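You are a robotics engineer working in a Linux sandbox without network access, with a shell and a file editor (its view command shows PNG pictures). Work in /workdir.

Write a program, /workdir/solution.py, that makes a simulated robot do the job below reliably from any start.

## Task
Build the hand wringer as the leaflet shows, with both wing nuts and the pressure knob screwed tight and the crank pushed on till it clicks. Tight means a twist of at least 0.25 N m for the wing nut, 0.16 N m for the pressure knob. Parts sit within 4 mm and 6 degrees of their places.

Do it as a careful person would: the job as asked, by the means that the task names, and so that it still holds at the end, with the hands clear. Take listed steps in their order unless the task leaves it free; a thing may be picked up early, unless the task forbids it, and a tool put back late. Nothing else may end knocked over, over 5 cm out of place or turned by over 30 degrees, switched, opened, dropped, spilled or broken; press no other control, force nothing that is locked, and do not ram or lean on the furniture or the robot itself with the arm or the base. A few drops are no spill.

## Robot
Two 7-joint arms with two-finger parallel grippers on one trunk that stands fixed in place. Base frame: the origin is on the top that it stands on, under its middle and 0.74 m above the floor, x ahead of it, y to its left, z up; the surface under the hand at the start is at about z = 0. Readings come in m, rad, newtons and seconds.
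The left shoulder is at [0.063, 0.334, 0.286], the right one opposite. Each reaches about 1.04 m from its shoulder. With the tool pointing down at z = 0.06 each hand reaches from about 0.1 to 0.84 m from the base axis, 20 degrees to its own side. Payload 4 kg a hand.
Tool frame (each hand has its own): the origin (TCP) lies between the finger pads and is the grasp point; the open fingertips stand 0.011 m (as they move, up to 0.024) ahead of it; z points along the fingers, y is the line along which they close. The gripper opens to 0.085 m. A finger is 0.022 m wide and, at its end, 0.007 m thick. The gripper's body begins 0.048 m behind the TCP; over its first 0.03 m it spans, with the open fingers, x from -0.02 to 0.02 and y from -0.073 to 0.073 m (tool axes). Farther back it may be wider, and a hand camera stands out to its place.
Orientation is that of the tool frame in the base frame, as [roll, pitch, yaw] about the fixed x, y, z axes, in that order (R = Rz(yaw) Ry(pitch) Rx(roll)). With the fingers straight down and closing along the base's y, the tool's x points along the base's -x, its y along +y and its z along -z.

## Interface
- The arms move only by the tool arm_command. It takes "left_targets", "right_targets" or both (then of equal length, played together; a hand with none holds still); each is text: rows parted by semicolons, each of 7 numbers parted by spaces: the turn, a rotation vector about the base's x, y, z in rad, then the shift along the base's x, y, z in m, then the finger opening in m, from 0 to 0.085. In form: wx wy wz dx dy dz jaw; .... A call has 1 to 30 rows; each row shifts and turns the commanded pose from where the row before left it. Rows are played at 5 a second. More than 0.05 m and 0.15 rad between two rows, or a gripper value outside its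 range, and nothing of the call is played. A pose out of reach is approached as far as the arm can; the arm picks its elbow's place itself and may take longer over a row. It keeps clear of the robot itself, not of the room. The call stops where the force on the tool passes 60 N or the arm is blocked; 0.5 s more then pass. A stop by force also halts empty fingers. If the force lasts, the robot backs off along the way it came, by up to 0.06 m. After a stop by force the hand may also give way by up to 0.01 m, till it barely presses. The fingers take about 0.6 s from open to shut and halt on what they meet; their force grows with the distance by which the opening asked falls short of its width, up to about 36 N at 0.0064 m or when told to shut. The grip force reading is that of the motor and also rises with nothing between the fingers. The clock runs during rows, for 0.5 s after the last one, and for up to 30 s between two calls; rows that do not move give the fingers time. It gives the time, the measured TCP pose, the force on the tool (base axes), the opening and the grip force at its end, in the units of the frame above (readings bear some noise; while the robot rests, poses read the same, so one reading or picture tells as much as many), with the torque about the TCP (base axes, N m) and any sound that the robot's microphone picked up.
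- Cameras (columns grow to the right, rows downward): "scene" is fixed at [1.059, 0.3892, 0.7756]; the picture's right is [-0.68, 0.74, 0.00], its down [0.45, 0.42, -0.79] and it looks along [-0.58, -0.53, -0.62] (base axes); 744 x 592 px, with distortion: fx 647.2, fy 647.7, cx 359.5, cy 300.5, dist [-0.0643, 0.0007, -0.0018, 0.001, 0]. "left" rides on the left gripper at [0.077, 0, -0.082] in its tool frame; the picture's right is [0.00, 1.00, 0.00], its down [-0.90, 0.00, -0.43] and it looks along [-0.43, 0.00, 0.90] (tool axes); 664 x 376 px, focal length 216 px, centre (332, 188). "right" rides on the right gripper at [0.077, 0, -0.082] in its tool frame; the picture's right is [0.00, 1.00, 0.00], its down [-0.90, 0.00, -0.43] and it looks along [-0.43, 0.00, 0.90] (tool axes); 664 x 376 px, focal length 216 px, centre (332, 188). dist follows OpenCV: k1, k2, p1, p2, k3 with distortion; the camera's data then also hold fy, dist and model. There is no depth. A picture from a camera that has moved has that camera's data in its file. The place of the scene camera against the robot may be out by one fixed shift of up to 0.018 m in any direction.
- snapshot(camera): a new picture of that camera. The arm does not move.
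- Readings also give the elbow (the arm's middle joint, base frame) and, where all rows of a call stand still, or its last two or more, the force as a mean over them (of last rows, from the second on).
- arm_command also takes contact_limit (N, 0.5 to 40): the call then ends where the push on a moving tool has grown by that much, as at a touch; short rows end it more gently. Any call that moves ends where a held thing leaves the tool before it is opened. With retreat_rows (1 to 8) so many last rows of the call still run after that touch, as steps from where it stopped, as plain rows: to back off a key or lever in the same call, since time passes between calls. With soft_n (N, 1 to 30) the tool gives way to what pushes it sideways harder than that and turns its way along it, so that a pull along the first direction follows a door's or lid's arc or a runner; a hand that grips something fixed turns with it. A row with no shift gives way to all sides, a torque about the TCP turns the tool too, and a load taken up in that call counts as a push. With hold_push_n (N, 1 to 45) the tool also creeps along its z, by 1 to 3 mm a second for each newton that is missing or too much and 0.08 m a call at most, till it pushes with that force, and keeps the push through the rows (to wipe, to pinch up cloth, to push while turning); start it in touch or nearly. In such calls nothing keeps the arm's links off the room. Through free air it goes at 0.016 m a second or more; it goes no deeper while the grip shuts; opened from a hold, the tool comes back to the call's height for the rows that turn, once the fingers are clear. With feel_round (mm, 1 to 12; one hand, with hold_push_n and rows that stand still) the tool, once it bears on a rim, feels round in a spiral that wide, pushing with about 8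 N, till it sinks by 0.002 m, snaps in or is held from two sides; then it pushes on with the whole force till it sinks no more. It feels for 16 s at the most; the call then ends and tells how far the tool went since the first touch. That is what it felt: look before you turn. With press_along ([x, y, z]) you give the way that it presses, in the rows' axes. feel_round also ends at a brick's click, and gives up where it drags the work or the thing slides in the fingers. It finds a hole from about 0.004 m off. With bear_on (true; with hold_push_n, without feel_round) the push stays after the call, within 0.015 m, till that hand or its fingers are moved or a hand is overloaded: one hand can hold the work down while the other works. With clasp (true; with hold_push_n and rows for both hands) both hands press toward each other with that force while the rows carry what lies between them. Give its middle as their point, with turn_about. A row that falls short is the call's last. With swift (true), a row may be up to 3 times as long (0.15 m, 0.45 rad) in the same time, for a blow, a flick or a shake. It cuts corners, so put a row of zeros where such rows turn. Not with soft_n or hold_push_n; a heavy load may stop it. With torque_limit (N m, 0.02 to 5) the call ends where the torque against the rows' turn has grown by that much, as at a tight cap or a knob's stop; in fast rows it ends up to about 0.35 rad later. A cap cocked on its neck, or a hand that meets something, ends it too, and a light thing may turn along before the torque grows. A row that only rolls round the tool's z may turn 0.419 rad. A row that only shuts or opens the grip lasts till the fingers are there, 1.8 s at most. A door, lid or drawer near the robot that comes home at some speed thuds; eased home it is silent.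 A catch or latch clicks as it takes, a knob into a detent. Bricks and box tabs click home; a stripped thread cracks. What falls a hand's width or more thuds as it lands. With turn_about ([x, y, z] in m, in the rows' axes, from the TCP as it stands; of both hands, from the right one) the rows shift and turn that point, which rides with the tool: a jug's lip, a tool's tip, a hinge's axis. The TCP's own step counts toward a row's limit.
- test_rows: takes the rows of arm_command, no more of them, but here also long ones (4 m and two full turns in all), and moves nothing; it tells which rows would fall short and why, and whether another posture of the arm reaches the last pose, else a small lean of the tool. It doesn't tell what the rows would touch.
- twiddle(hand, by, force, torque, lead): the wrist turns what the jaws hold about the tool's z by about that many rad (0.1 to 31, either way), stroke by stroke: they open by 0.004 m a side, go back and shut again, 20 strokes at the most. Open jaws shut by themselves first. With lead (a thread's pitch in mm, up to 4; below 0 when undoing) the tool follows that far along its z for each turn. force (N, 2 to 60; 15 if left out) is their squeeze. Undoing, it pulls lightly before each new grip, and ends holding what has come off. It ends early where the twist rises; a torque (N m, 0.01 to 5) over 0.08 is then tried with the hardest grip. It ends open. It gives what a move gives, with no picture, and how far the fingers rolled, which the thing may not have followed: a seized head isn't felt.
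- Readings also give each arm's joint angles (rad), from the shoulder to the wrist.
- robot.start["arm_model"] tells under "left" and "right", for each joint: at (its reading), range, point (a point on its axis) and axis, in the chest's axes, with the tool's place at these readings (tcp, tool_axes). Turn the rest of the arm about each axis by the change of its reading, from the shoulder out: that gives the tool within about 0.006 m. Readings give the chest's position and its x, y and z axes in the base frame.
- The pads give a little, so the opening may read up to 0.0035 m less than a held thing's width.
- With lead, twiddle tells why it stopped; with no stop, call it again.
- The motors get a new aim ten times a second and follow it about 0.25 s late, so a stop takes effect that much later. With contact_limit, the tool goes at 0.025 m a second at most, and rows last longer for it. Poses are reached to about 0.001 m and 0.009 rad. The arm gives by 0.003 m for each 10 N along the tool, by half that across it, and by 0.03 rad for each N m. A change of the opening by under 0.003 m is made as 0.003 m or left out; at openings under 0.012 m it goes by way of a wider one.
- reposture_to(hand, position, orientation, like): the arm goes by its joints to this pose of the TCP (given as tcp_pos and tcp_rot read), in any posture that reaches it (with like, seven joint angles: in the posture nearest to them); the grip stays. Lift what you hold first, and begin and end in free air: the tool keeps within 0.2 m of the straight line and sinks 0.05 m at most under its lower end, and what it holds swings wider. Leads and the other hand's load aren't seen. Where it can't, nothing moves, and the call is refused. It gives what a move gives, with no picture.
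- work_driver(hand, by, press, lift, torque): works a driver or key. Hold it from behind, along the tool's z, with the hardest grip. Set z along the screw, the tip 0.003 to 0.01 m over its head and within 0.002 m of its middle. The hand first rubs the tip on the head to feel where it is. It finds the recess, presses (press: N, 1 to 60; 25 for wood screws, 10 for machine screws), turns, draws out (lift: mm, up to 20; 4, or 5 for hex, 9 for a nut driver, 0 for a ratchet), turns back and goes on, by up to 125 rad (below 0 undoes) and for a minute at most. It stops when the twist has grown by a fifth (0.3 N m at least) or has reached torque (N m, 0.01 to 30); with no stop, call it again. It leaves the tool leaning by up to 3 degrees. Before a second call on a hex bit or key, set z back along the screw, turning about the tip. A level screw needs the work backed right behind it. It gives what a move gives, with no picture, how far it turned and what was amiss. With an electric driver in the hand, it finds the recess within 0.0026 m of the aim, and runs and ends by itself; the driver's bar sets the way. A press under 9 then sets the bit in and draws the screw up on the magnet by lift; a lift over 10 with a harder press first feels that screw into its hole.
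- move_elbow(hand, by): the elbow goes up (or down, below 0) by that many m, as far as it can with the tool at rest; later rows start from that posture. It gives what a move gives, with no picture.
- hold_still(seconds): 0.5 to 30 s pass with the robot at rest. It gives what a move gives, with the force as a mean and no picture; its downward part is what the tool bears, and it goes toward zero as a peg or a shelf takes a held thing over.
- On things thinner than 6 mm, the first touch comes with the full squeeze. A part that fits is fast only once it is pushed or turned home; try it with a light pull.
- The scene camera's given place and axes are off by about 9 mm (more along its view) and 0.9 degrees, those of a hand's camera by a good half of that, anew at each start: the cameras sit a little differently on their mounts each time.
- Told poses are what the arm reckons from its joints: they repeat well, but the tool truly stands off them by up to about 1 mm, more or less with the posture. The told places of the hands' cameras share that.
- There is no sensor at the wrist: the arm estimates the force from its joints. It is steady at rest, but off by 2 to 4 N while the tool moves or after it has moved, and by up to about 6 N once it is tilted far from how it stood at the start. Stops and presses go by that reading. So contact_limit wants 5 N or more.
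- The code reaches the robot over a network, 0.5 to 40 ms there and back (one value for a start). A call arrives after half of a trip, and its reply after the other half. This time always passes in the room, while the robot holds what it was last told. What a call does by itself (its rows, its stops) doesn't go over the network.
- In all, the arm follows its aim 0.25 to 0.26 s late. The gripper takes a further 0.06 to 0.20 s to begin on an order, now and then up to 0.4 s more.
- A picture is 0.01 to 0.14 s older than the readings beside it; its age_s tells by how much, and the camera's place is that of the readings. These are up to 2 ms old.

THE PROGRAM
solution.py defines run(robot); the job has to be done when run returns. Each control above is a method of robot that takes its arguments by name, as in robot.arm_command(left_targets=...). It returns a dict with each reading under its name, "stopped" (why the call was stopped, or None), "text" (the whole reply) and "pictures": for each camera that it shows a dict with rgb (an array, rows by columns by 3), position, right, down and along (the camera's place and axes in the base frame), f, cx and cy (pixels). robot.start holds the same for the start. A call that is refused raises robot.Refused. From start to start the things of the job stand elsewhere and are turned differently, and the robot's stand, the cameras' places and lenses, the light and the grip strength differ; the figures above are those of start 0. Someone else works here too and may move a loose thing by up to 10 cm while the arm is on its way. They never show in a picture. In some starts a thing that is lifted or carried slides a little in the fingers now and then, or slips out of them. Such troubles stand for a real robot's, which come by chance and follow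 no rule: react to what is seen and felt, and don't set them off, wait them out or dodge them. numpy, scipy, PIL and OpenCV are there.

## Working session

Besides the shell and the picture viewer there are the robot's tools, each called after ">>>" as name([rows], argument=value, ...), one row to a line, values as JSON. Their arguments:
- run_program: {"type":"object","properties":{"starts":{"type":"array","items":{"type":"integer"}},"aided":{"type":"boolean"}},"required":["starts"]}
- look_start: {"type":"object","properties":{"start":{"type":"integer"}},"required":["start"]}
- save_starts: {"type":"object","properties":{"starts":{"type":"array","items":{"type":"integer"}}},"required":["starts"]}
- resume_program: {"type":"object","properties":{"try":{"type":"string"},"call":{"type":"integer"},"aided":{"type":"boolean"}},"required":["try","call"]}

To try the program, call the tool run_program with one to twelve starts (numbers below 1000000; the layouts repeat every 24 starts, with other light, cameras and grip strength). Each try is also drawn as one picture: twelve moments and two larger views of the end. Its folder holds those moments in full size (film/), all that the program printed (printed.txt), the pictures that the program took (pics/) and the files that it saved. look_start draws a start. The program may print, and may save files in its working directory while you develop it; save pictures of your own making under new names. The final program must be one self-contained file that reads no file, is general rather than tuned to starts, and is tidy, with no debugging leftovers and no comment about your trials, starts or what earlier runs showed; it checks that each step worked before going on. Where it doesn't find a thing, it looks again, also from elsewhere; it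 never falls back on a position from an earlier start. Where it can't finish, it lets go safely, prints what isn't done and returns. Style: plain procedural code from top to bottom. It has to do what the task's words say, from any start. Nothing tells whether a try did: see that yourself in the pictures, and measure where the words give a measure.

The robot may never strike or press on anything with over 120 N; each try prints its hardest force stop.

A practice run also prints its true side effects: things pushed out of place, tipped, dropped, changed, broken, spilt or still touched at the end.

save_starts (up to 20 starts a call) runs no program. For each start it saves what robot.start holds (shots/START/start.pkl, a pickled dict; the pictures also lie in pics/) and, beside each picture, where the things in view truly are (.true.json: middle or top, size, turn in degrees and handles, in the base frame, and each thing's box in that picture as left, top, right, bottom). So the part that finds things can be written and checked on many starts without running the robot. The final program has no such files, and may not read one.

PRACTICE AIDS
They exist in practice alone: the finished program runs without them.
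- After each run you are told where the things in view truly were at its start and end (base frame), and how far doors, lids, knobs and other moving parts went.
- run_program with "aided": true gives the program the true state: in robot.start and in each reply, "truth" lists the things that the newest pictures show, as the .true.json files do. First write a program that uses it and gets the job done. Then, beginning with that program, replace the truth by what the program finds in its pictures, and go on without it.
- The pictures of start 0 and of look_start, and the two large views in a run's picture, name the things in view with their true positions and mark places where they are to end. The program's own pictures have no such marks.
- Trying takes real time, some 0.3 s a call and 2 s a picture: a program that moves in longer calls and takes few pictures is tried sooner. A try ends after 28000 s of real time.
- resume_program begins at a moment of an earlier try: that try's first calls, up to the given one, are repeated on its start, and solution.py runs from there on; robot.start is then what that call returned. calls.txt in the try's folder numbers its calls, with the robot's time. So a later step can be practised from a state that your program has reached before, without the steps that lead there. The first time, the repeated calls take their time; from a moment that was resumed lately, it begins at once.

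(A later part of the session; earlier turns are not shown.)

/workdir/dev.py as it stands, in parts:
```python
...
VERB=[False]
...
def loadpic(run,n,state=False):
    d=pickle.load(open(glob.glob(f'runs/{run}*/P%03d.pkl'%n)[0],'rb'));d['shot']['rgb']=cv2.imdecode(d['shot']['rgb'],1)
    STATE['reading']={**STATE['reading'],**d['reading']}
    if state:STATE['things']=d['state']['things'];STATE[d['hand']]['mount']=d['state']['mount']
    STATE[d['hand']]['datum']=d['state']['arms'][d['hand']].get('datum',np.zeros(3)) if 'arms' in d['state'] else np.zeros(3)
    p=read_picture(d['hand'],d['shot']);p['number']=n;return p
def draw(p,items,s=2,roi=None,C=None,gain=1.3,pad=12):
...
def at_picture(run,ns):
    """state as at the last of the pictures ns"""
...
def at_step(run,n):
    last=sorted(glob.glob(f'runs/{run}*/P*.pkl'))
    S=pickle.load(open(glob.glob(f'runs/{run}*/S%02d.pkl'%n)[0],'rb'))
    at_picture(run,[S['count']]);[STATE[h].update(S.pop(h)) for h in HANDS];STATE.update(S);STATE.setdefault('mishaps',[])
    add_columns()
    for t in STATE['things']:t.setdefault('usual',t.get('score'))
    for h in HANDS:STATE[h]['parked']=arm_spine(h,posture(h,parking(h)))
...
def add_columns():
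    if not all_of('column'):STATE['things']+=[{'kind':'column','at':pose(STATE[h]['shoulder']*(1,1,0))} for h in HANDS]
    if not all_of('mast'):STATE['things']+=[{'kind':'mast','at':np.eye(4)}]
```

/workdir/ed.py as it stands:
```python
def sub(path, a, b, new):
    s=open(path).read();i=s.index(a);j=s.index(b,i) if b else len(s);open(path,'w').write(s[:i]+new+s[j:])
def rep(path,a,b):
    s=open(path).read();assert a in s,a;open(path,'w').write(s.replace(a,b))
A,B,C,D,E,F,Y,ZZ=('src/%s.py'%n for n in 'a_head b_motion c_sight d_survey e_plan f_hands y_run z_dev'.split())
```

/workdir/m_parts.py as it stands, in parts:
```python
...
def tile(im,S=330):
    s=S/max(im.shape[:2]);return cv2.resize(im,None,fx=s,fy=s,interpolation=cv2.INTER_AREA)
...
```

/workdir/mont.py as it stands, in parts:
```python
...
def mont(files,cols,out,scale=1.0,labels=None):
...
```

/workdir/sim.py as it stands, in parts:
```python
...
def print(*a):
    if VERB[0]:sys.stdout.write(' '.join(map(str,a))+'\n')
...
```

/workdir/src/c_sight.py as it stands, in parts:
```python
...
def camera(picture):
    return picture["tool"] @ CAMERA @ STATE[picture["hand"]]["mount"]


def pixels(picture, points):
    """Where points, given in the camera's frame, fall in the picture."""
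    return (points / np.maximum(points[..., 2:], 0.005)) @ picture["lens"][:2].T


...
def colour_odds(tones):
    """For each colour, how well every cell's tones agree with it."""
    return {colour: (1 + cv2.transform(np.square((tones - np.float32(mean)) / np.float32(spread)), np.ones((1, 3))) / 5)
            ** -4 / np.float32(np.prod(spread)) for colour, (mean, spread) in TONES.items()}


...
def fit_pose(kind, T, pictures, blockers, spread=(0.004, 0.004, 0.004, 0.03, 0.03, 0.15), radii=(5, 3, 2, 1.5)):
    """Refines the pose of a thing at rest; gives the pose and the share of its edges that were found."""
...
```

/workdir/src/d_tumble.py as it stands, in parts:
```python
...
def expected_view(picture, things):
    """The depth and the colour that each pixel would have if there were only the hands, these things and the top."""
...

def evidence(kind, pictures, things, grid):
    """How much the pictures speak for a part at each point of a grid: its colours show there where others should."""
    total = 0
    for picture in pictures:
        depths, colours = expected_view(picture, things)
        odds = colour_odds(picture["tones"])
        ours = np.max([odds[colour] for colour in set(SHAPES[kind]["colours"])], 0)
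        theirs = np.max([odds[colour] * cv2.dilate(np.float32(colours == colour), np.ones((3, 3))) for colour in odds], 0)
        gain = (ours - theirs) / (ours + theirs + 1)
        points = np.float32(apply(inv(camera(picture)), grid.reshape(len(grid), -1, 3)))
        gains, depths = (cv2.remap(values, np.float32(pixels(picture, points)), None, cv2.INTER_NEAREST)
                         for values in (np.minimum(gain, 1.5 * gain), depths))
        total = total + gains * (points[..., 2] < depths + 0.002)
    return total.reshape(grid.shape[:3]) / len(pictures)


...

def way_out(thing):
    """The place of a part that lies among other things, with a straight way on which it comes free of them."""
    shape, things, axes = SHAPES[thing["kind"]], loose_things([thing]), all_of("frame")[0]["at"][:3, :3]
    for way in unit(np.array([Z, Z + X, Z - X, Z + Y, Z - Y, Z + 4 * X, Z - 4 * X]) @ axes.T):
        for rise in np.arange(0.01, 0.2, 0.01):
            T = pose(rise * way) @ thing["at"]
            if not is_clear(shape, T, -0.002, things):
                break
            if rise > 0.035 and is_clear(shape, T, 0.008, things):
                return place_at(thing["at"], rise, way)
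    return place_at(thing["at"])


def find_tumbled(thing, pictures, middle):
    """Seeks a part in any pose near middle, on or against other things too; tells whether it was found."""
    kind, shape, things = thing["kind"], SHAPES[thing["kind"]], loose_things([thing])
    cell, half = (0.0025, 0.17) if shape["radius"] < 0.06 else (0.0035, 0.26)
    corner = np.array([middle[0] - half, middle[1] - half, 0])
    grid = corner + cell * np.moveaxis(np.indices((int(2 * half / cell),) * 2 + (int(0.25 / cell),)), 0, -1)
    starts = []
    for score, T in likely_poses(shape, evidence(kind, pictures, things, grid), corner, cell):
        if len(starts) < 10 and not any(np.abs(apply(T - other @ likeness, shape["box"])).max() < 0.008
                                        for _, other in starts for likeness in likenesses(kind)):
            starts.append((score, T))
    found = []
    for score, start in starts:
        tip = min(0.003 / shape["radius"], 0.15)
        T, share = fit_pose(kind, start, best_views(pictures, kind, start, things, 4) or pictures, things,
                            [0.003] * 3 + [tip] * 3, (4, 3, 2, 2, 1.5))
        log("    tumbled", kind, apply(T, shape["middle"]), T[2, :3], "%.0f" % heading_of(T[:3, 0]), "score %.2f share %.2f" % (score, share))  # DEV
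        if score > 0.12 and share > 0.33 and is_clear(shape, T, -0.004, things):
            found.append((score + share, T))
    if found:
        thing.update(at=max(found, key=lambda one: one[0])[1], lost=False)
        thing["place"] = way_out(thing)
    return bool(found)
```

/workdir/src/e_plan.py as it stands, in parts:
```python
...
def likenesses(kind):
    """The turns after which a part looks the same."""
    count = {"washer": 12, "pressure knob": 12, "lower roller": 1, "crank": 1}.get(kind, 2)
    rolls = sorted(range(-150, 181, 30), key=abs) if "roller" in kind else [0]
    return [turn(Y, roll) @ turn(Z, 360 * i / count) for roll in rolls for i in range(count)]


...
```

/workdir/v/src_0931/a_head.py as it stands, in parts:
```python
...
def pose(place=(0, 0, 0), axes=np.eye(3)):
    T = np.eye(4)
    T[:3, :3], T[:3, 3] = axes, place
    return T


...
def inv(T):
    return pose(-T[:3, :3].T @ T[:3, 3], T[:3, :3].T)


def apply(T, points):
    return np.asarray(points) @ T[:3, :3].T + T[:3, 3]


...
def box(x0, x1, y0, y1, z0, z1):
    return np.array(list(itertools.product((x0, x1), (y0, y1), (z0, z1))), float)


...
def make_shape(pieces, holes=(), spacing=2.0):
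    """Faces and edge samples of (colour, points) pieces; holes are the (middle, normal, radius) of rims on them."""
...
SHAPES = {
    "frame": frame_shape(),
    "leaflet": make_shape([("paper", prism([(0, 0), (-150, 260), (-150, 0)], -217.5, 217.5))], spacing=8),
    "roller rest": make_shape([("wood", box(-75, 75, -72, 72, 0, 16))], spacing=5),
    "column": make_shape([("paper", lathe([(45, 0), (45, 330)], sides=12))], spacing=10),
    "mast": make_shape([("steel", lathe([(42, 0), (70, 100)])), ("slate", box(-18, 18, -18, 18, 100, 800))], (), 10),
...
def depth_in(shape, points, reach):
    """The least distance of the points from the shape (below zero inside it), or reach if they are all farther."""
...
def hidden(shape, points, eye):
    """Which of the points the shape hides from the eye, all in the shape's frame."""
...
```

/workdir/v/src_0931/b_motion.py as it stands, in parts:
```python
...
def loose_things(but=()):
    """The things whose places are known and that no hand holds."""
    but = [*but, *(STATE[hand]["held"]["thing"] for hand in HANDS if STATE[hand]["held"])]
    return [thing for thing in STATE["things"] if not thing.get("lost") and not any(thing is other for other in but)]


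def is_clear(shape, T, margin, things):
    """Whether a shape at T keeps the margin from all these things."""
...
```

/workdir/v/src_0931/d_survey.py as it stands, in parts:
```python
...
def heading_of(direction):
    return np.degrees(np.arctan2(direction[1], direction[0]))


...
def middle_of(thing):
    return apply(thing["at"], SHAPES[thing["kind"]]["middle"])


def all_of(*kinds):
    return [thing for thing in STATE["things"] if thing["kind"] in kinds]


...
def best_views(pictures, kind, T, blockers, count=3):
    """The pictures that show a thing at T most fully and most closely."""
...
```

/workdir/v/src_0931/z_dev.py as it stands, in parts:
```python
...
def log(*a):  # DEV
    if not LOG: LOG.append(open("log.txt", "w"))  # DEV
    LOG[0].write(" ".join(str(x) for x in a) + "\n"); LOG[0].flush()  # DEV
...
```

```bash
cd /workdir; cat src/b_motion.py; cat v/psim_a.txt
```

```text
# ---------------------------------------------------------------- the arms

def order(name, **arguments):
    reply = getattr(STATE["robot"], name)(**arguments)
    if "left_tcp_pos" in reply:
        STATE["reading"] = reply
    if any(row.startswith("heard") and ("snap" in row or "click" in row) for row in reply["text"].splitlines()):
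        STATE["clicked"] = True
    STATE["calls"] = STATE.get("calls", 0) + 1; STATE["truth"] = reply.get("truth") or STATE.get("truth")  # DEV
    log(STATE["calls"], name, {k: v for k, v in arguments.items() if "targets" not in k and k not in ("like", "orientation", "position")}, reply.get("clock"), reply["stopped"] or "", *["NOTE " + l for l in reply["text"].splitlines() if not l.startswith(("left_", "right_", "clock", "chest", "right joints", "left joints", "stopped", "stops so far", "hardest press")) and name != "snapshot"])  # DEV
    return reply


def reading(hand, name):
    return np.array(STATE["reading"][f"{hand}_{name}"])


def tool(hand):
    """The tool's measured pose, brought into line with the places that its camera reports."""
    return pose(reading(hand, "tcp_pos") + STATE[hand]["bias"],
                Rotation.from_euler("xyz", reading(hand, "tcp_rot")).as_matrix())


def set_up_arm(hand):
    """Reads the arm as a ball shoulder, a hinge elbow and a ball wrist."""
    start = STATE["reading"]
    model = start["arm_model"][hand]
    shoulder, elbow, wrist, tcp = np.array([*model["point"][1::2], model["tcp"]])
    links = np.array([elbow - shoulder, wrist - elbow, tcp - wrist])
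    signs = np.ones(7)
    signs[::2] = np.sign(np.sum(np.vstack([Z, links]) * model["axis"][::2], 1))
    arm = STATE[hand] = {"shoulder": shoulder + start["chest position"], "lengths": np.linalg.norm(links, axis=1),
                         "signs": signs, "range": np.array(model["range"]), "flange": np.eye(3),
                         "bias": np.zeros(3), "datum": np.zeros(3), "jaw": 0.085, "held": None, "mount": np.eye(4)}
    arm["aim"] = tool(hand)
    arm["flange"] = forward(hand, model["at"])[0][:3, :3].T @ np.array(model["tool_axes"]).T
    arm["parked"] = arm_spine(hand, posture(hand, parking(hand)))
    STATE["things"].append({"kind": "column", "at": pose(arm["shoulder"] * (1, 1, 0))})


def forward(hand, joints):
    """The tool's pose at these joint angles, and the places of shoulder, elbow and wrist."""
    arm = STATE[hand]
    q = arm["signs"] * joints
    axes, places = np.eye(3), [arm["shoulder"]]
    for angles, length in zip(q[:6].reshape(3, 2), arm["lengths"]):
        axes = axes @ Rotation.from_euler("ZY", angles).as_matrix()
        places.append(places[-1] + length * axes[:, 2])
    return pose(places[3], axes @ turn(Z, np.degrees(q[6]))[:3, :3] @ arm["flange"]), np.array(places[:3])


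def aim_link(axes, direction, bend):
    """The two joint angles that point a link along direction, and the link's axes then."""
    d = np.einsum("nji,nj->ni", axes, direction)
    roll, pitch = np.arctan2(bend * d[:, 1], bend * d[:, 0]), bend * np.arccos(d[:, 2].clip(-1, 1))
    return roll, pitch, axes @ Rotation.from_euler("ZY", np.c_[roll, pitch]).as_matrix()


def postures(hand, T):
    """Joint angles that reach T with the elbow raised and the joints off their stops, each with its strain."""
    arm = STATE[hand]
    upper, fore, last = arm["lengths"]
    span = T[:3, 3] - last * T[:3, 2] - arm["shoulder"]
    far = np.linalg.norm(span)
    if not 0.255 < far < upper + fore - 0.012:
        return np.zeros((0, 7)), np.zeros(0)
    swivel, shoulder_bend, wrist_bend = np.array(list(
        itertools.product(np.radians(np.arange(-80, 81, 10)), (1, -1), (1, -1)))).T
    side = unit(np.cross(Z, span))
    ahead = (upper ** 2 - fore ** 2 + far ** 2) / (2 * far)
    elbow = ahead * span / far + np.sqrt(upper ** 2 - ahead ** 2) * (
        np.outer(np.cos(swivel), np.cross(span / far, side)) + np.outer(np.sin(swivel), side))
    q1, q2, axes = aim_link(np.tile(np.eye(3), (len(elbow), 1, 1)), elbow / upper, shoulder_bend)
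    q3, q4, axes = aim_link(axes, (span - elbow) / fore, 1)
    q5, q6, axes = aim_link(axes, np.tile(T[:3, 2], (len(elbow), 1)), wrist_bend)
    rest = np.einsum("nji,j->ni", axes, T[:3, :3] @ arm["flange"][0])
    q = np.c_[q1, q2, q3, q4, q5, q6, np.arctan2(rest[:, 1], rest[:, 0])] * arm["signs"]
    slack = np.minimum(q - arm["range"][:, 0], arm["range"][:, 1] - q)
    strain = (np.sum((0.45 - slack).clip(0) ** 2, 1) * 10 + swivel ** 2 + 0.3 * q[:, 2] ** 2 + 0.15 * q[:, 4] ** 2
              + 20 * (0.65 - np.abs(q6)).clip(0) ** 2 + 2 * (wrist_bend < 0))
    good = np.all(slack > (0.1, 0.1, 0.1, 0.04, 0.1, 0.08, 0.1), 1) & (elbow[:, 2] > -0.02)
    return q[good], strain[good]


def posture(hand, T, near=None, pull=0.1):
    """The easiest posture that reaches T, drawn toward the joint angles near; None where there is none."""
    q, strain = postures(hand, T)
    if near is not None:
        strain = strain + pull * np.sum((q - near) ** 2, 1)
    return q[strain.argmin()] if len(q) else None


def arm_spine(hand, joints):
    """Points along the middle of the upper arm, the forearm and the wrist."""
    T, places = forward(hand, joints)
    places = np.vstack([places, apply(T, (0, 0, -0.12))])
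    return np.vstack([np.linspace(a, b, 10) for a, b in zip(places, places[1:])])


def link_room(hand, joints, other_joints=None):
    """The room that the links have to spare from the top, the tall things, the trunk and the other arm, which is
    parked or at these joint angles."""
    spine, other = arm_spine(hand, joints), other_hand(hand)
    ours, theirs = (np.linspace(STATE[one]["shoulder"] * (1, 1, 0), STATE[one]["shoulder"], 8) for one in (hand, other))
    theirs = np.vstack([theirs, STATE[other]["parked"] if other_joints is None else arm_spine(other, other_joints)])
    return min(spine[:20, 2].min() - 0.065, cdist(spine, np.linspace(0 * Z, 0.9 * Z, 20)).min() - 0.115,
               cdist(spine, theirs).min() - 0.145, cdist(spine[18:], ours).min() - 0.125,
               *(depth_in(SHAPES[thing["kind"]], apply(inv(thing["at"]), spine[2:20]), 0.1) - 0.065
                 for thing in STATE["things"] if thing["kind"] in ("frame", "leaflet")))


def room_now(hand, joints):
    return link_room(hand, joints, reading(other_hand(hand), "joint angles"))


def other_hand(hand):
    return HANDS[1 - HANDS.index(hand)]


def loose_things(but=()):
    """The things whose places are known and that no hand holds."""
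    but = [*but, *(STATE[hand]["held"]["thing"] for hand in HANDS if STATE[hand]["held"])]
    return [thing for thing in STATE["things"] if not thing.get("lost") and not any(thing is other for other in but)]


def is_clear(shape, T, margin, things):
    """Whether a shape at T keeps the margin from all these things."""
    if not things:
        return True
    ours = T[:3, :3] @ shape["points"].T + T[:3, 3:]
    theirs = np.array([apply(thing["at"], SHAPES[thing["kind"]]["box"]) for thing in things])
    near = np.all((theirs.max(1) > ours.min(1) - margin) & (theirs.min(1) < ours.max(1) + margin), 1)
    return all(clearance(shape, T, SHAPES[thing["kind"]], thing["at"], margin) >= margin
               for thing in itertools.compress(things, near))


def hand_and_load(hand):
    """The shapes that move with a hand, and their poses in its tool frame."""
    held = STATE[hand]["held"]
    if not held:
        return [(hand_model(STATE[hand]["jaw"]), np.eye(4))]
    return [(hand_model(held["width"]), np.eye(4)), (SHAPES[held["thing"]["kind"]], inv(held["at"]))]


def way_clear(hand, poses, margin, floor):
    """Whether the hand and what it holds keep the margin from everything and stay above the floor at these poses."""
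    things, other = loose_things(), other_hand(hand)
    return all(lowest(shape, T @ offset) > floor and is_clear(shape, T @ offset, margin, things)
               and all(clearance(shape, T @ offset, theirs, tool(other) @ B, margin) >= margin
                       for theirs, B in hand_and_load(other))
               for T in poses for shape, offset in hand_and_load(hand))


def line(A, B, step=0.02):
    count = int(max(distance(A, B) / step, angle(A, B) / 8)) + 1
    return [blend(A, B, (i + 1) / count) for i in range(count)]


def after_move(hand, reply, goal):
    """Notes where the hand is aimed now, and where what it holds has got to."""
    arm = STATE[hand]
    arrived = not reply["stopped"] and distance(tool(hand), goal) < 0.005 and angle(tool(hand), goal) < 2.5
    arm["aim"] = goal if arrived else tool(hand)
    log("   ", hand, "off", (tool(hand)[:3, 3] - goal[:3, 3]) / MM, "%.1f" % angle(tool(hand), goal), "q", reading(hand, "joint angles"), "F", reading(hand, "wrist_force"), "T", reading(hand, "ft_torque"), "w %.1f" % (reading(hand, "grip_width") / MM))  # DEV
    for holder in HANDS:
        held = STATE[holder]["held"]
        if held:
            held["thing"]["at"] = STATE[holder]["aim"] @ inv(held["at"])
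            if reading(holder, "grip_width") < held["width"] - 0.0055:
                held["thing"]["lost"], STATE[holder]["held"] = True, None
                raise RuntimeError(f"the {held['thing']['kind']} slipped out of the fingers")
    return arrived


def play(hand, count, rotation, offset, **options):
    """Turns and shifts the tool in so many equal rows; tells whether it arrived."""
    start = STATE[hand]["aim"]
    row = " ".join(f"{value:.6f}" for value in (*rotation / count, *offset / count, STATE[hand]["jaw"]))
    reply = order("arm_command", **{f"{hand}_targets": "; ".join([row] * count)}, **options)
    return after_move(hand, reply, pose(offset) @ about(start[:3, 3], nudge([0, 0, 0, *rotation])) @ start)


def glide(hand, goal, step=0.04, **options):
    """Moves the tool along a straight line; tells whether it arrived."""
    start = STATE[hand]["aim"]
    count = min(int(max(distance(start, goal) / step, angle(start, goal) / 7)) + 1, 30)
    return play(hand, count, rotvec(goal @ inv(start)), (goal - start)[:3, 3], **options)


def roll(hand, radians, ahead=0.0, step=0.17, **options):
    """Turns the tool about the line of its fingers, slowly enough for the wrist alone to follow."""
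    z = STATE[hand]["aim"][:3, 2]
    return play(hand, int(abs(radians) / step) + 1, radians * z, ahead * z, **options)


def set_jaw(hand, opening):
    STATE[hand]["jaw"] = float(np.clip(opening, 0, 0.085))
    glide(hand, STATE[hand]["aim"])
    return float(reading(hand, "grip_width"))


def swing(hand, joints, goal):
    """Moves by the joints to the posture that reaches goal, in stages; tells whether it arrived."""
    start = reading(hand, "joint angles")
    stages = int(np.abs((joints - start) * (1, 1, 1, 1, 1, 1, 0.4)).max() / 0.9) + 1
    for stage in range(1, stages + 1):
        like = start + (joints - start) * stage / stages
        T = goal if stage == stages else forward(hand, like)[0]
        try:
            reply = order("reposture_to", hand=hand, position=(T[:3, 3] - STATE[hand]["bias"]).tolist(), like=like.tolist(),
                          orientation=Rotation.from_matrix(T[:3, :3]).as_euler("xyz").tolist())
        except STATE["robot"].Refused as refusal:
            log("refused", hand, reading(hand, "joint angles"), like, tool(hand)[:3, 3], T[:3, 3], reading(other_hand(hand), "joint angles"), STATE[hand]["held"] and STATE[hand]["held"]["thing"]["kind"])  # DEV
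            return False
        if not after_move(hand, reply, T):
            return False
    return True


def raised(hand, T, joints):
    """T and poses ever higher above it to which the hand has a straight way, each with its posture."""
    found, least = [(T, joints)], min(0, room_now(hand, joints) - 0.003)
    inward = unit((STATE[hand]["shoulder"] - T[:3, 3]) * (1, 1, 0))
    for rise in (0.05, 0.1, 0.16, 0.23, 0.3):
        for way in (Z, Z + 0.5 * inward, Z - T[:3, 2], Z - 0.5 * inward):
            up = pose(rise * way / way[2].clip(1)) @ T
            q = posture(hand, up, joints, 100)
            if (q is not None and np.abs(q - joints).max() < 1.3 and room_now(hand, q) > least
                    and way_clear(hand, line(T, up, 0.03)[1:], 0.001, 0)):
                found.append((up, q))
                break
    return found


def routes(hand, goal, joints, detours):
    """Clear routes to the goal, the shortest first: a straight rise, swings of the joints, a straight way down."""
    here = (STATE[hand]["aim"], reading(hand, "joint angles"))
    least = min(0, room_now(hand, here[1]) - 0.003, room_now(hand, joints) - 0.003)

    def swing_clear(start, end, margin=0.02):
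        path = np.linspace(start, end, int(np.abs(end - start).max() / 0.07) + 3)[1:]
        return (all(room_now(hand, q) > least for q in path[::2])
                and way_clear(hand, (forward(hand, q)[0] for q in path[::-1]), margin, STATE["floor"]))

    if swing_clear(here[1], joints):
        yield [here, (goal, joints)]
    pairs = sorted(itertools.product(raised(hand, *here), raised(hand, goal, joints)),
                   key=lambda pair: 2 * max(pair[0][0][2, 3], pair[1][0][2, 3]) + pair[0][0][2, 3] + pair[1][0][2, 3])
    for first, last in pairs[1:]:
        if swing_clear(first[1], last[1]):
            yield [first, last]
    chance = np.random.default_rng(0)
    for margin in ([0.02] * 150 + [0.01] * 250) * detours:
        first, last = pairs[chance.integers(len(pairs))]
        q = first[1] + (last[1] - first[1]) * chance.random(7) + chance.normal((0, -0.25, 0, 0, 0, 0, 0), 0.3)
        q = q.clip(*(STATE[hand]["range"] + (0.25, -0.25)).T)
        if swing_clear(first[1], q, margin) and swing_clear(q, last[1], margin):
            yield [first, (forward(hand, q)[0], q), last]


def travel(hand, goal, joints=None, detours=True):
    """Takes the hand to goal through free air; tells whether it got there."""
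    arm = STATE[hand]
    joints = posture(hand, goal, reading(hand, "joint angles")) if joints is None else joints
    for failures in range(3 * (joints is not None)):
        route = next(itertools.islice(routes(hand, goal, joints, detours), failures, None), None)
        if route is None:
            break
        log("route", hand, [T[:3, 3] for T, _ in route], goal[:3, 3])  # DEV
        if ((route[0][0] is arm["aim"] or glide(hand, route[0][0])) and all(swing(hand, q, T) for T, q in route[1:])
                and (route[-1][0] is goal or glide(hand, goal))):
            return True
    return False


def parking(hand):
    side = np.sign(STATE[hand]["shoulder"][1])
    return pose(STATE[hand]["shoulder"] * (1, 1, 0) + (0.22, 0.2 * side, 0.36)) @ turn(Z, -90 * side) @ DOWN


def go(hand, goal, near=None):
    """Takes the hand to goal, in the posture nearest to the joint angles near; the other gives way if it has to."""
    joints, other = None if near is None else posture(hand, goal, near, 100), other_hand(hand)
    if not (travel(hand, goal, joints)
            or not STATE[other]["held"] and travel(other, parking(other)) and travel(hand, goal, joints)):
        raise RuntimeError(f"the {hand} hand found no way to its goal")


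def park(hand):
    """Draws the hand back to its own side, out of the other's way."""
    if distance(STATE[hand]["aim"], parking(hand)) > 0.01:
        go(hand, parking(hand))
```

```bash
cd /workdir; cat > t23.py <<'EOF'
from dev import *
import time
VERB[0]=True
run,kind,a,b=sys.argv[1],sys.argv[2],int(sys.argv[3]),int(sys.argv[4])
P=at_picture(run,list(range(a,b+1)));add_columns()
thing=all_of(kind)[0];print(thing['at'][:3,3],thing.get('lost'),[ (p['hand'],camera(p)[:3,3].round(2)) for p in P])
t=time.time();ok=find_tumbled(thing,P,middle_of(thing));print(ok,time.time()-t,middle_of(thing),thing.get('place') and (thing['place']['rise'],thing['place']['way']))
V=best_views(P,kind,thing['at'],loose_things([thing]),4)
mont([draw(p,[(kind,thing['at'])],2,'auto',pad=40) for p in V],'v/t.png',2) if V else None
EOF
cat mont.py; OMP_NUM_THREADS=1 python3 t23.py 020_start56 "drip pan" 22 31; cat v/psim_a.txt
```

```text
import cv2,numpy as np,sys
def mont(files,cols,out,scale=1.0,labels=None):
    ims=[cv2.imread(f) if isinstance(f,str) else f for f in files]
    ims=[cv2.resize(i,None,fx=scale,fy=scale,interpolation=cv2.INTER_AREA if scale<1 else cv2.INTER_CUBIC) for i in ims]
    h=max(i.shape[0] for i in ims);w=max(i.shape[1] for i in ims)
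    rows=(len(ims)+cols-1)//cols
    M=np.zeros((rows*h,cols*w,3),np.uint8)
    for k,i in enumerate(ims):
        if labels: cv2.putText(i,str(labels[k]),(5,20),0,0.6,(0,255,255),2)
        M[k//cols*h:k//cols*h+i.shape[0],k%cols*w:k%cols*w+i.shape[1]]=i
    cv2.imwrite(out,M)
[ 0.326 -0.289  0.174] True [('right', array([ 0.33, -0.29,  0.26])), ('right', array([ 0.32, -0.29,  0.26])), ('right', array([ 0.41, -0.29,  0.35])), ('right', array([ 0.32, -0.2 ,  0.35])), ('right', array([ 0.24, -0.29,  0.35])), ('right', array([ 0.33, -0.38,  0.35])), ('left', array([ 0.32, -0.14,  0.4 ])), ('left', array([ 0.32, -0.18,  0.4 ])), ('left', array([ 0.11, -0.01,  0.4 ])), ('left', array([ 0.25, -0.16,  0.4 ]))]
    tumbled drip pan [ 0.32  -0.303  0.044] [-0.869 -0.01  -0.494] 4 score 0.54 share 0.44
    tumbled drip pan [ 0.319 -0.296  0.035] [ 0.827 -0.011  0.562] -176 score 0.54 share 0.54
    tumbled drip pan [ 0.321 -0.309  0.043] [0.875 0.02  0.485] -179 score 0.53 share 0.44
    tumbled drip pan [ 0.315 -0.302  0.045] [-0.983  0.034 -0.178] -6 score 0.53 share 0.21
    tumbled drip pan [ 0.321 -0.312  0.047] [ 0.851 -0.135  0.508] -166 score 0.53 share 0.37
    tumbled drip pan [ 0.314 -0.311  0.044] [0.989 0.006 0.151] -178 score 0.53 share 0.21
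    tumbled drip pan [ 0.319 -0.302  0.044] [-0.97   0.041 -0.242] -4 score 0.53 share 0.21
    tumbled drip pan [ 0.322 -0.302  0.045] [0.986 0.006 0.165] -174 score 0.52 share 0.21
    tumbled drip pan [ 0.327 -0.31   0.042] [-0.995 -0.002 -0.104] 14 score 0.52 share 0.18
    tumbled drip pan [ 0.322 -0.308  0.045] [0.828 0.101 0.551] 177 score 0.52 share 0.32
False 8.982521772384644 [ 0.326 -0.289  0.184] NoneTraceback (most recent call last):
  File "/workdir/t23.py", line 9, in <module>
    mont([draw(p,[(kind,thing['at'])],2,'auto',pad=40) for p in V],'v/t.png',2) if V else None
    ~~~~^^^^^^^^^^^^^^^^^^^^^^^^^^^^^^^^^^^^^^^^^^^^^^^^^^^^^^^^^^^^^^^^^^^^^^^
  File "/workdir/mont.py", line 6, in mont
    rows=(len(ims)+cols-1)//cols
          ~~~~~~~~^~~~~
TypeError: unsupported operand type(s) for +: 'int' and 'str'
```

```bash
cd /workdir; sed -i "s/'v\/t.png',2)/2,'v\/t.png')/" t23.py; cat > t24.py <<'EOF'
from dev import *
P=at_picture('020_start56',list(range(22,32)))
mont([draw(P[i],[],1,(130,0,400,376)) for i in (0,1,2,4,6,7)],3,'v/t.png')
EOF
python3 t24.py; cat v/psim_a.txt; ps aux | grep sim.py | head
```

```text
agent     8162  0.0  0.0   3660  2408 ?        S    14:28   0:00 xargs -P2 -I{} sh -c timeout 900 python3 sim.py {} 2>&1 | tail -12 | cut -c1-240
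agent     8164  0.0  0.1   5260  4208 ?        S    14:28   0:00 sh -c timeout 900 python3 sim.py 019_start51:100 2>&1 | tail -12 | cut -c1-240
agent     8167  0.0  0.1   5260  4240 ?        S    14:28   0:00 sh -c timeout 900 python3 sim.py 019_start52:100 2>&1 | tail -12 | cut -c1-240
agent     8169  0.0  0.0   7696  3288 ?        S    14:28   0:00 timeout 900 python3 sim.py 019_start51:100
agent     8172  0.0  0.0   7696  3304 ?        S    14:28   0:00 timeout 900 python3 sim.py 019_start52:100
agent     8276  0.0  0.0   4320  2648 ?        S    14:29   0:00 grep sim.py
```

View /workdir/v/t.png

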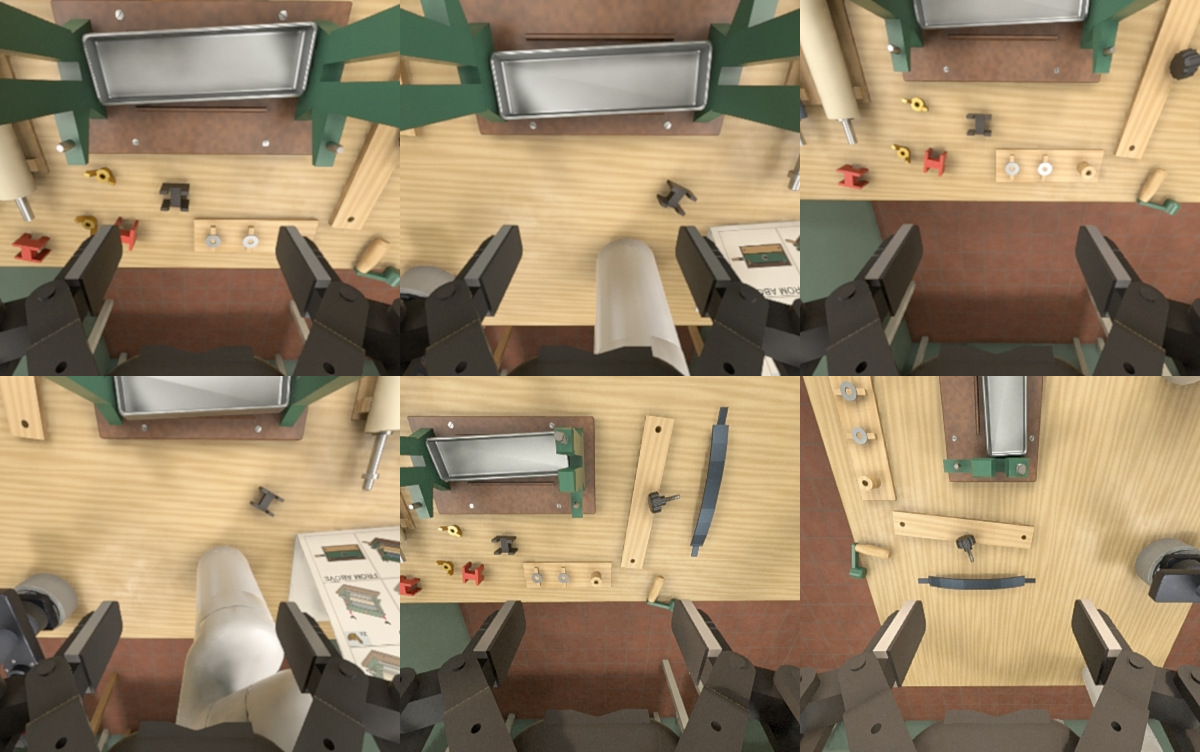

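```bash
cd /workdir; cp -r src v/src_1430; cat > e.py <<'EOF'
from ed import *
T='src/d_tumble.py'
s=open(T).read()
a=s.index('def evidence(');b=s.index('def way_out(');c=s.index('def find_tumbled(')
new1='''def evidence(kind, picture, things):
    """For each pixel, the depth of what is known there, and how much its tone speaks for each piece of a part."""
    depths, colours = expected_view(picture, things)
    odds = colour_odds(picture["tones"])
    theirs = np.max([odds[colour] * cv2.dilate(np.float32(colours == colour), np.ones((3, 3))) for colour in odds], 0)
    ours = np.array([odds[colour] for colour in SHAPES[kind]["colours"]])
    gains = (ours - theirs) / (ours + theirs + 1)
    return depths, np.pad((gains + gains.max(0))[:, 1:-1, 1:-1] / 2, ((0, 0), (1, 1), (1, 1)))


def gains_at(picture, depths, gains, points, pieces):
    """The evidence at points, given in the camera's frame, for these pieces; it is nil where they would be hidden."""
    spots = np.rint(pixels(picture, points)).astype(int)
    index = np.ravel_multi_index((spots[..., 1], spots[..., 0]), depths.shape, "clip")
    return gains.take(index + pieces * depths.size) * (points[..., 2] < depths.take(index) + 0.002)


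@functools.cache
def skin(kind):
    """Points spread evenly over a part's surface, about its middle; their outward directions and their pieces."""
    shape, chance = SHAPES[kind], np.random.default_rng(0)
    hulls = [ConvexHull(corners) for corners in shape["corners"]]
    triangles = np.vstack([hull.points[hull.simplices] for hull in hulls])
    areas = np.linalg.norm(np.cross(*(triangles[:, k] - triangles[:, 0] for k in (1, 2))), axis=1)
    picks = chance.choice(len(areas), 3000, p=areas / areas.sum())
    points = np.einsum("nk,nkj->nj", chance.dirichlet((1, 1, 1), len(picks)), triangles[picks])
    normals = np.vstack([hull.equations[:, :3] for hull in hulls])[picks]
    pieces = np.repeat(np.arange(len(hulls)), [len(hull.simplices) for hull in hulls])[picks]
    gaps, kept = np.array([depth_in(shape, point[None], 0.1) for point in points + 0.0002 * normals]) * 1e6, []
    for _ in range(240):
        kept.append(gaps.argmax())
        gaps = np.minimum(gaps, np.linalg.norm(points - points[kept[-1]], axis=1))
    return points[kept] - shape["middle"], normals[kept], pieces[kept]


def likely_poses(kind, pictures, things, middle, reach):
    """Poses within reach of middle at which a part best explains the pictures, as (score, pose), the best first."""
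    chance, (points, normals, pieces) = np.random.default_rng(0), skin(kind)
    views = [(picture, inv(camera(picture)), *evidence(kind, picture, things)) for picture in pictures]
    levers = np.linalg.norm(np.cross(points[:, None], np.eye(3)), axis=2).max(0)

    def worth(turns, middles, count):
        gained, shown = 0, 0
        for picture, C, depths, gains in views:
            axes = (C[:3, :3] @ turns.as_matrix()).transpose(0, 2, 1)
            local = points[:count] @ axes + apply(C, middles)[:, None]
            area = (-np.einsum("ijk,ijk->ij", local, normals[:count] @ axes)).clip(0) / local[..., 2].clip(0.1) ** 3
            gain = gains_at(picture, depths, gains, local, pieces[:count])
            gained, shown = gained + np.mean(area * gain, 1), shown + np.mean(area * (gain != 0), 1)
        return gained, gained / (shown + 1e-9)

    spots = chance.uniform((-reach, -reach, 0), (reach, reach, 0.22), (int(4e6 * reach), 3)) + middle * (1, 1, 0)
    merits = np.max([sum(gains_at(picture, depths, gains, apply(C, spots), piece) for picture, C, depths, gains in views)
                     for piece in np.unique(SHAPES[kind]["colours"], return_index=True)[1]], 0)
    turns = Rotation.from_quat(chance.normal(size=(12000, 4)))
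    middles = chance.choice(spots[merits >= 0.5 * merits.max()], len(turns)) - turns.apply(chance.choice(points, len(turns)))
    for count, step in zip(np.geomspace(800, 60, 30).astype(int), np.geomspace(0.008, 0.0007, 30)):
        scores = worth(turns, middles, min(24000 // count, 240))[0].reshape(8, -1)
        best = scores.argmax(0) * scores.shape[1] + np.arange(scores.shape[1])
        best = np.tile(best[scores.max(0).argsort()[::-1][:count]], 8)
        noise = chance.normal(0, step, (len(best), 6)) * (np.arange(len(best)) >= count)[:, None]
        turns, middles = turns[best] * Rotation.from_rotvec(noise[:, 3:] / levers), middles[best] + 0.6 * noise[:, :3]
    gained, purity = worth(turns[:count], middles[:count], 240)
    return [(score, pose(place, axes) @ pose(-SHAPES[kind]["middle"]))
            for score, place, axes in zip(gained * purity[0] / gained[0], middles, turns.as_matrix())]


'''
new2='''def find_tumbled(thing, pictures, reach):
    """Seeks a part in any pose within reach of where it was, on or against other things too; tells whether it was found."""
    kind, shape, things = thing["kind"], SHAPES[thing["kind"]], loose_things([thing])
    starts, found = [], []
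    for score, T in likely_poses(kind, pictures, things, middle_of(thing), reach):
        if len(starts) < 10 and not any(np.abs(apply(T - other @ likeness, shape["box"])).max() < 0.006
                                        for _, other in starts for likeness in likenesses(kind)):
            starts.append((score, T))
    for score, start in starts:
        tip = min(0.003 / shape["radius"], 0.15)
        T, share = fit_pose(kind, start, best_views(pictures, kind, start, things, 4) or pictures, things,
                            [0.003] * 3 + [tip] * 3, (4, 3, 2, 2, 1.5))
        log("    tumbled", kind, apply(T, shape["middle"]), T[2, :3], "%.0f" % heading_of(T[:3, 0]), "score %.2f share %.2f" % (score, share), is_clear(shape, T, -0.004, things))  # DEV
        if score > 0.12 and share > 0.33 and is_clear(shape, T, -0.004, things):
            found.append((score + share, T))
    if found:
        thing.update(at=max(found, key=lambda one: one[0])[1], lost=False)
        thing["place"] = way_out(thing)
    return bool(found)
'''
open(T,'w').write(s[:a]+new1+s[b:c]+new2)
EOF
python3 e.py; sed -i 's/find_tumbled(thing,P,middle_of(thing))/find_tumbled(thing,P,0.25)/' t23.py;  OMP_NUM_THREADS=1 python3 t23.py 020_start56 "drip pan" 22 31; OMP_NUM_THREADS=1 python3 t23.py 020_start62 "top bar" 78 87; cat v/psim_a.txt
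```

```text
[ 0.326 -0.289  0.174] True [('right', array([ 0.33, -0.29,  0.26])), ('right', array([ 0.32, -0.29,  0.26])), ('right', array([ 0.41, -0.29,  0.35])), ('right', array([ 0.32, -0.2 ,  0.35])), ('right', array([ 0.24, -0.29,  0.35])), ('right', array([ 0.33, -0.38,  0.35])), ('left', array([ 0.32, -0.14,  0.4 ])), ('left', array([ 0.32, -0.18,  0.4 ])), ('left', array([ 0.11, -0.01,  0.4 ])), ('left', array([ 0.25, -0.16,  0.4 ]))]
    tumbled drip pan [ 0.32  -0.291  0.029] [ 0.088  0.006 -0.996] -177 score 0.96 share 0.84 True
    tumbled drip pan [ 0.32  -0.286  0.03 ] [-0.438  0.105 -0.893] -1 score 0.96 share 0.48 False
    tumbled drip pan [ 0.321 -0.291  0.037] [-0.056 -0.128 -0.99 ] 2 score 0.95 share 0.56 True
    tumbled drip pan [ 0.32  -0.291  0.032] [ 0.474  0.049 -0.879] -174 score 0.95 share 0.40 False
    tumbled drip pan [ 0.32  -0.281  0.042] [ 0.1   -0.232 -0.968] -177 score 0.95 share 0.48 False
    tumbled drip pan [ 0.32  -0.282  0.04 ] [-0.592  0.092 -0.801] -2 score 0.94 share 0.43 False
    tumbled drip pan [ 0.321 -0.284  0.033] [ 0.416 -0.13  -0.9  ] -179 score 0.94 share 0.50 False
    tumbled drip pan [ 0.321 -0.291  0.031] [-0.416 -0.113 -0.902] 5 score 0.94 share 0.47 False
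    tumbled drip pan [ 0.32  -0.288  0.036] [-0.068 -0.179 -0.982] -177 score 0.94 share 0.56 False
    tumbled drip pan [ 0.319 -0.294  0.029] [-0.441  0.01  -0.897] -177 score 0.93 share 0.60 False
True 14.595624685287476 [ 0.32  -0.291  0.029] (np.float64(0.19), array([-0.001, -0.001,  1.   ]))
[ 0.467 -0.282  0.   ] False [('right', array([ 0.29, -0.24,  0.26])), ('right', array([ 0.28, -0.25,  0.27])), ('right', array([ 0.37, -0.24,  0.35])), ('right', array([ 0.28, -0.16,  0.35])), ('right', array([ 0.2 , -0.25,  0.35])), ('right', array([ 0.29, -0.33,  0.35])), ('right', array([ 0.53, -0.3 ,  0.25])), ('right', array([ 0.45, -0.39,  0.17])), ('right', array([ 0.52, -0.29,  0.25])), ('right', array([ 0.45, -0.36,  0.17]))]
    tumbled top bar [ 0.47  -0.282  0.012] [ 0.017  0.05  -0.999] 170 score 0.82 share 0.27 False
    tumbled top bar [ 0.469 -0.281  0.017] [-0.116 -0.057 -0.992] -10 score 0.82 share 0.47 True
    tumbled top bar [ 0.471 -0.282  0.015] [-0.279 -0.062 -0.958] -10 score 0.82 share 0.33 False
    tumbled top bar [ 0.471 -0.282  0.011] [-0.21  -0.028 -0.977] -11 score 0.81 share 0.30 False
    tumbled top bar [ 0.473 -0.273  0.012] [ 0.157 -0.026 -0.987] 170 score 0.81 share 0.38 False
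    tumbled top bar [ 0.468 -0.281  0.016] [-0.206 -0.073 -0.976] -9 score 0.81 share 0.50 True
    tumbled top bar [ 0.473 -0.282  0.018] [ 0.219 -0.054 -0.974] -12 score 0.81 share 0.36 True
    tumbled top bar [ 0.473 -0.274  0.01 ] [-0.084  0.032 -0.996] 170 score 0.80 share 0.28 False
    tumbled top bar [ 0.474 -0.272  0.009] [ 0.007 -0.032 -0.999] 170 score 0.80 share 0.28 False
    tumbled top bar [ 0.473 -0.28   0.013] [ 0.111  0.021 -0.994] -11 score 0.79 share 0.25 False
True 16.81626844406128 [ 0.468 -0.281  0.016] (np.float64(0.04), array([-0.002,  0.001,  1.   ]))
```

View /workdir/v/t.png

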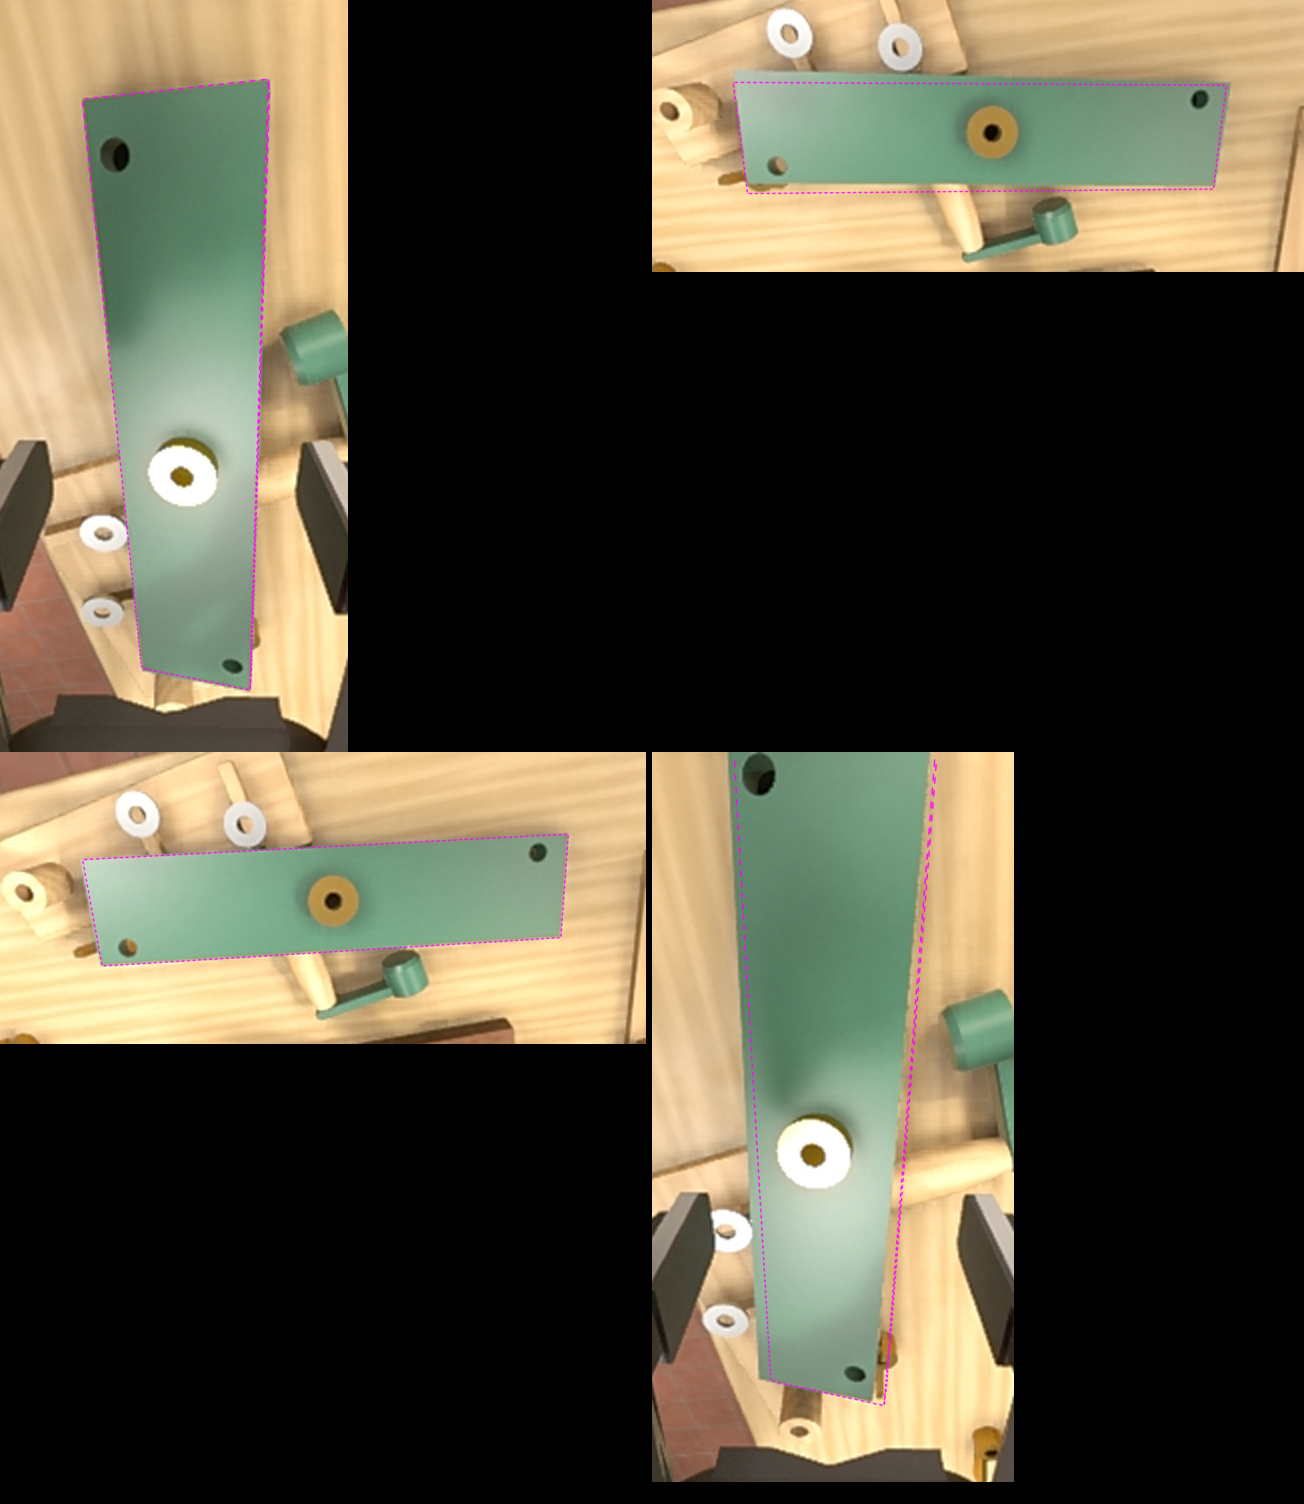

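```bash
cd /workdir; cat > t24.py <<'EOF'
from dev import *
run='020_start57'
log_=open(f'runs/{run}/log.txt').read().split('\n')
i=[k for k,l in enumerate(log_) if l.startswith('CHECKPOINT 1 ')][0]
ns=[int(l.split()[1]) for l in log_[:i] if l.startswith('picture')][-2:]
print(ns)
at_step(run,1);T=all_of('drip pan')[0]['at'];P=[loadpic(run,n) for n in ns]
print((inv(all_of('frame')[0]['at'])@T)[:3,3])
inner=make_shape([('steel',box(-24,24,-95,95,0,1.5))],spacing=3)
mont([draw(p,[('drip pan',T),(inner,T)],4,'auto',pad=8) for p in P],2,'v/t.png')
EOF
python3 t24.py; cat v/psim_a.txt
```

```text
[24, 25]
[ 0.    -0.     0.015]
```

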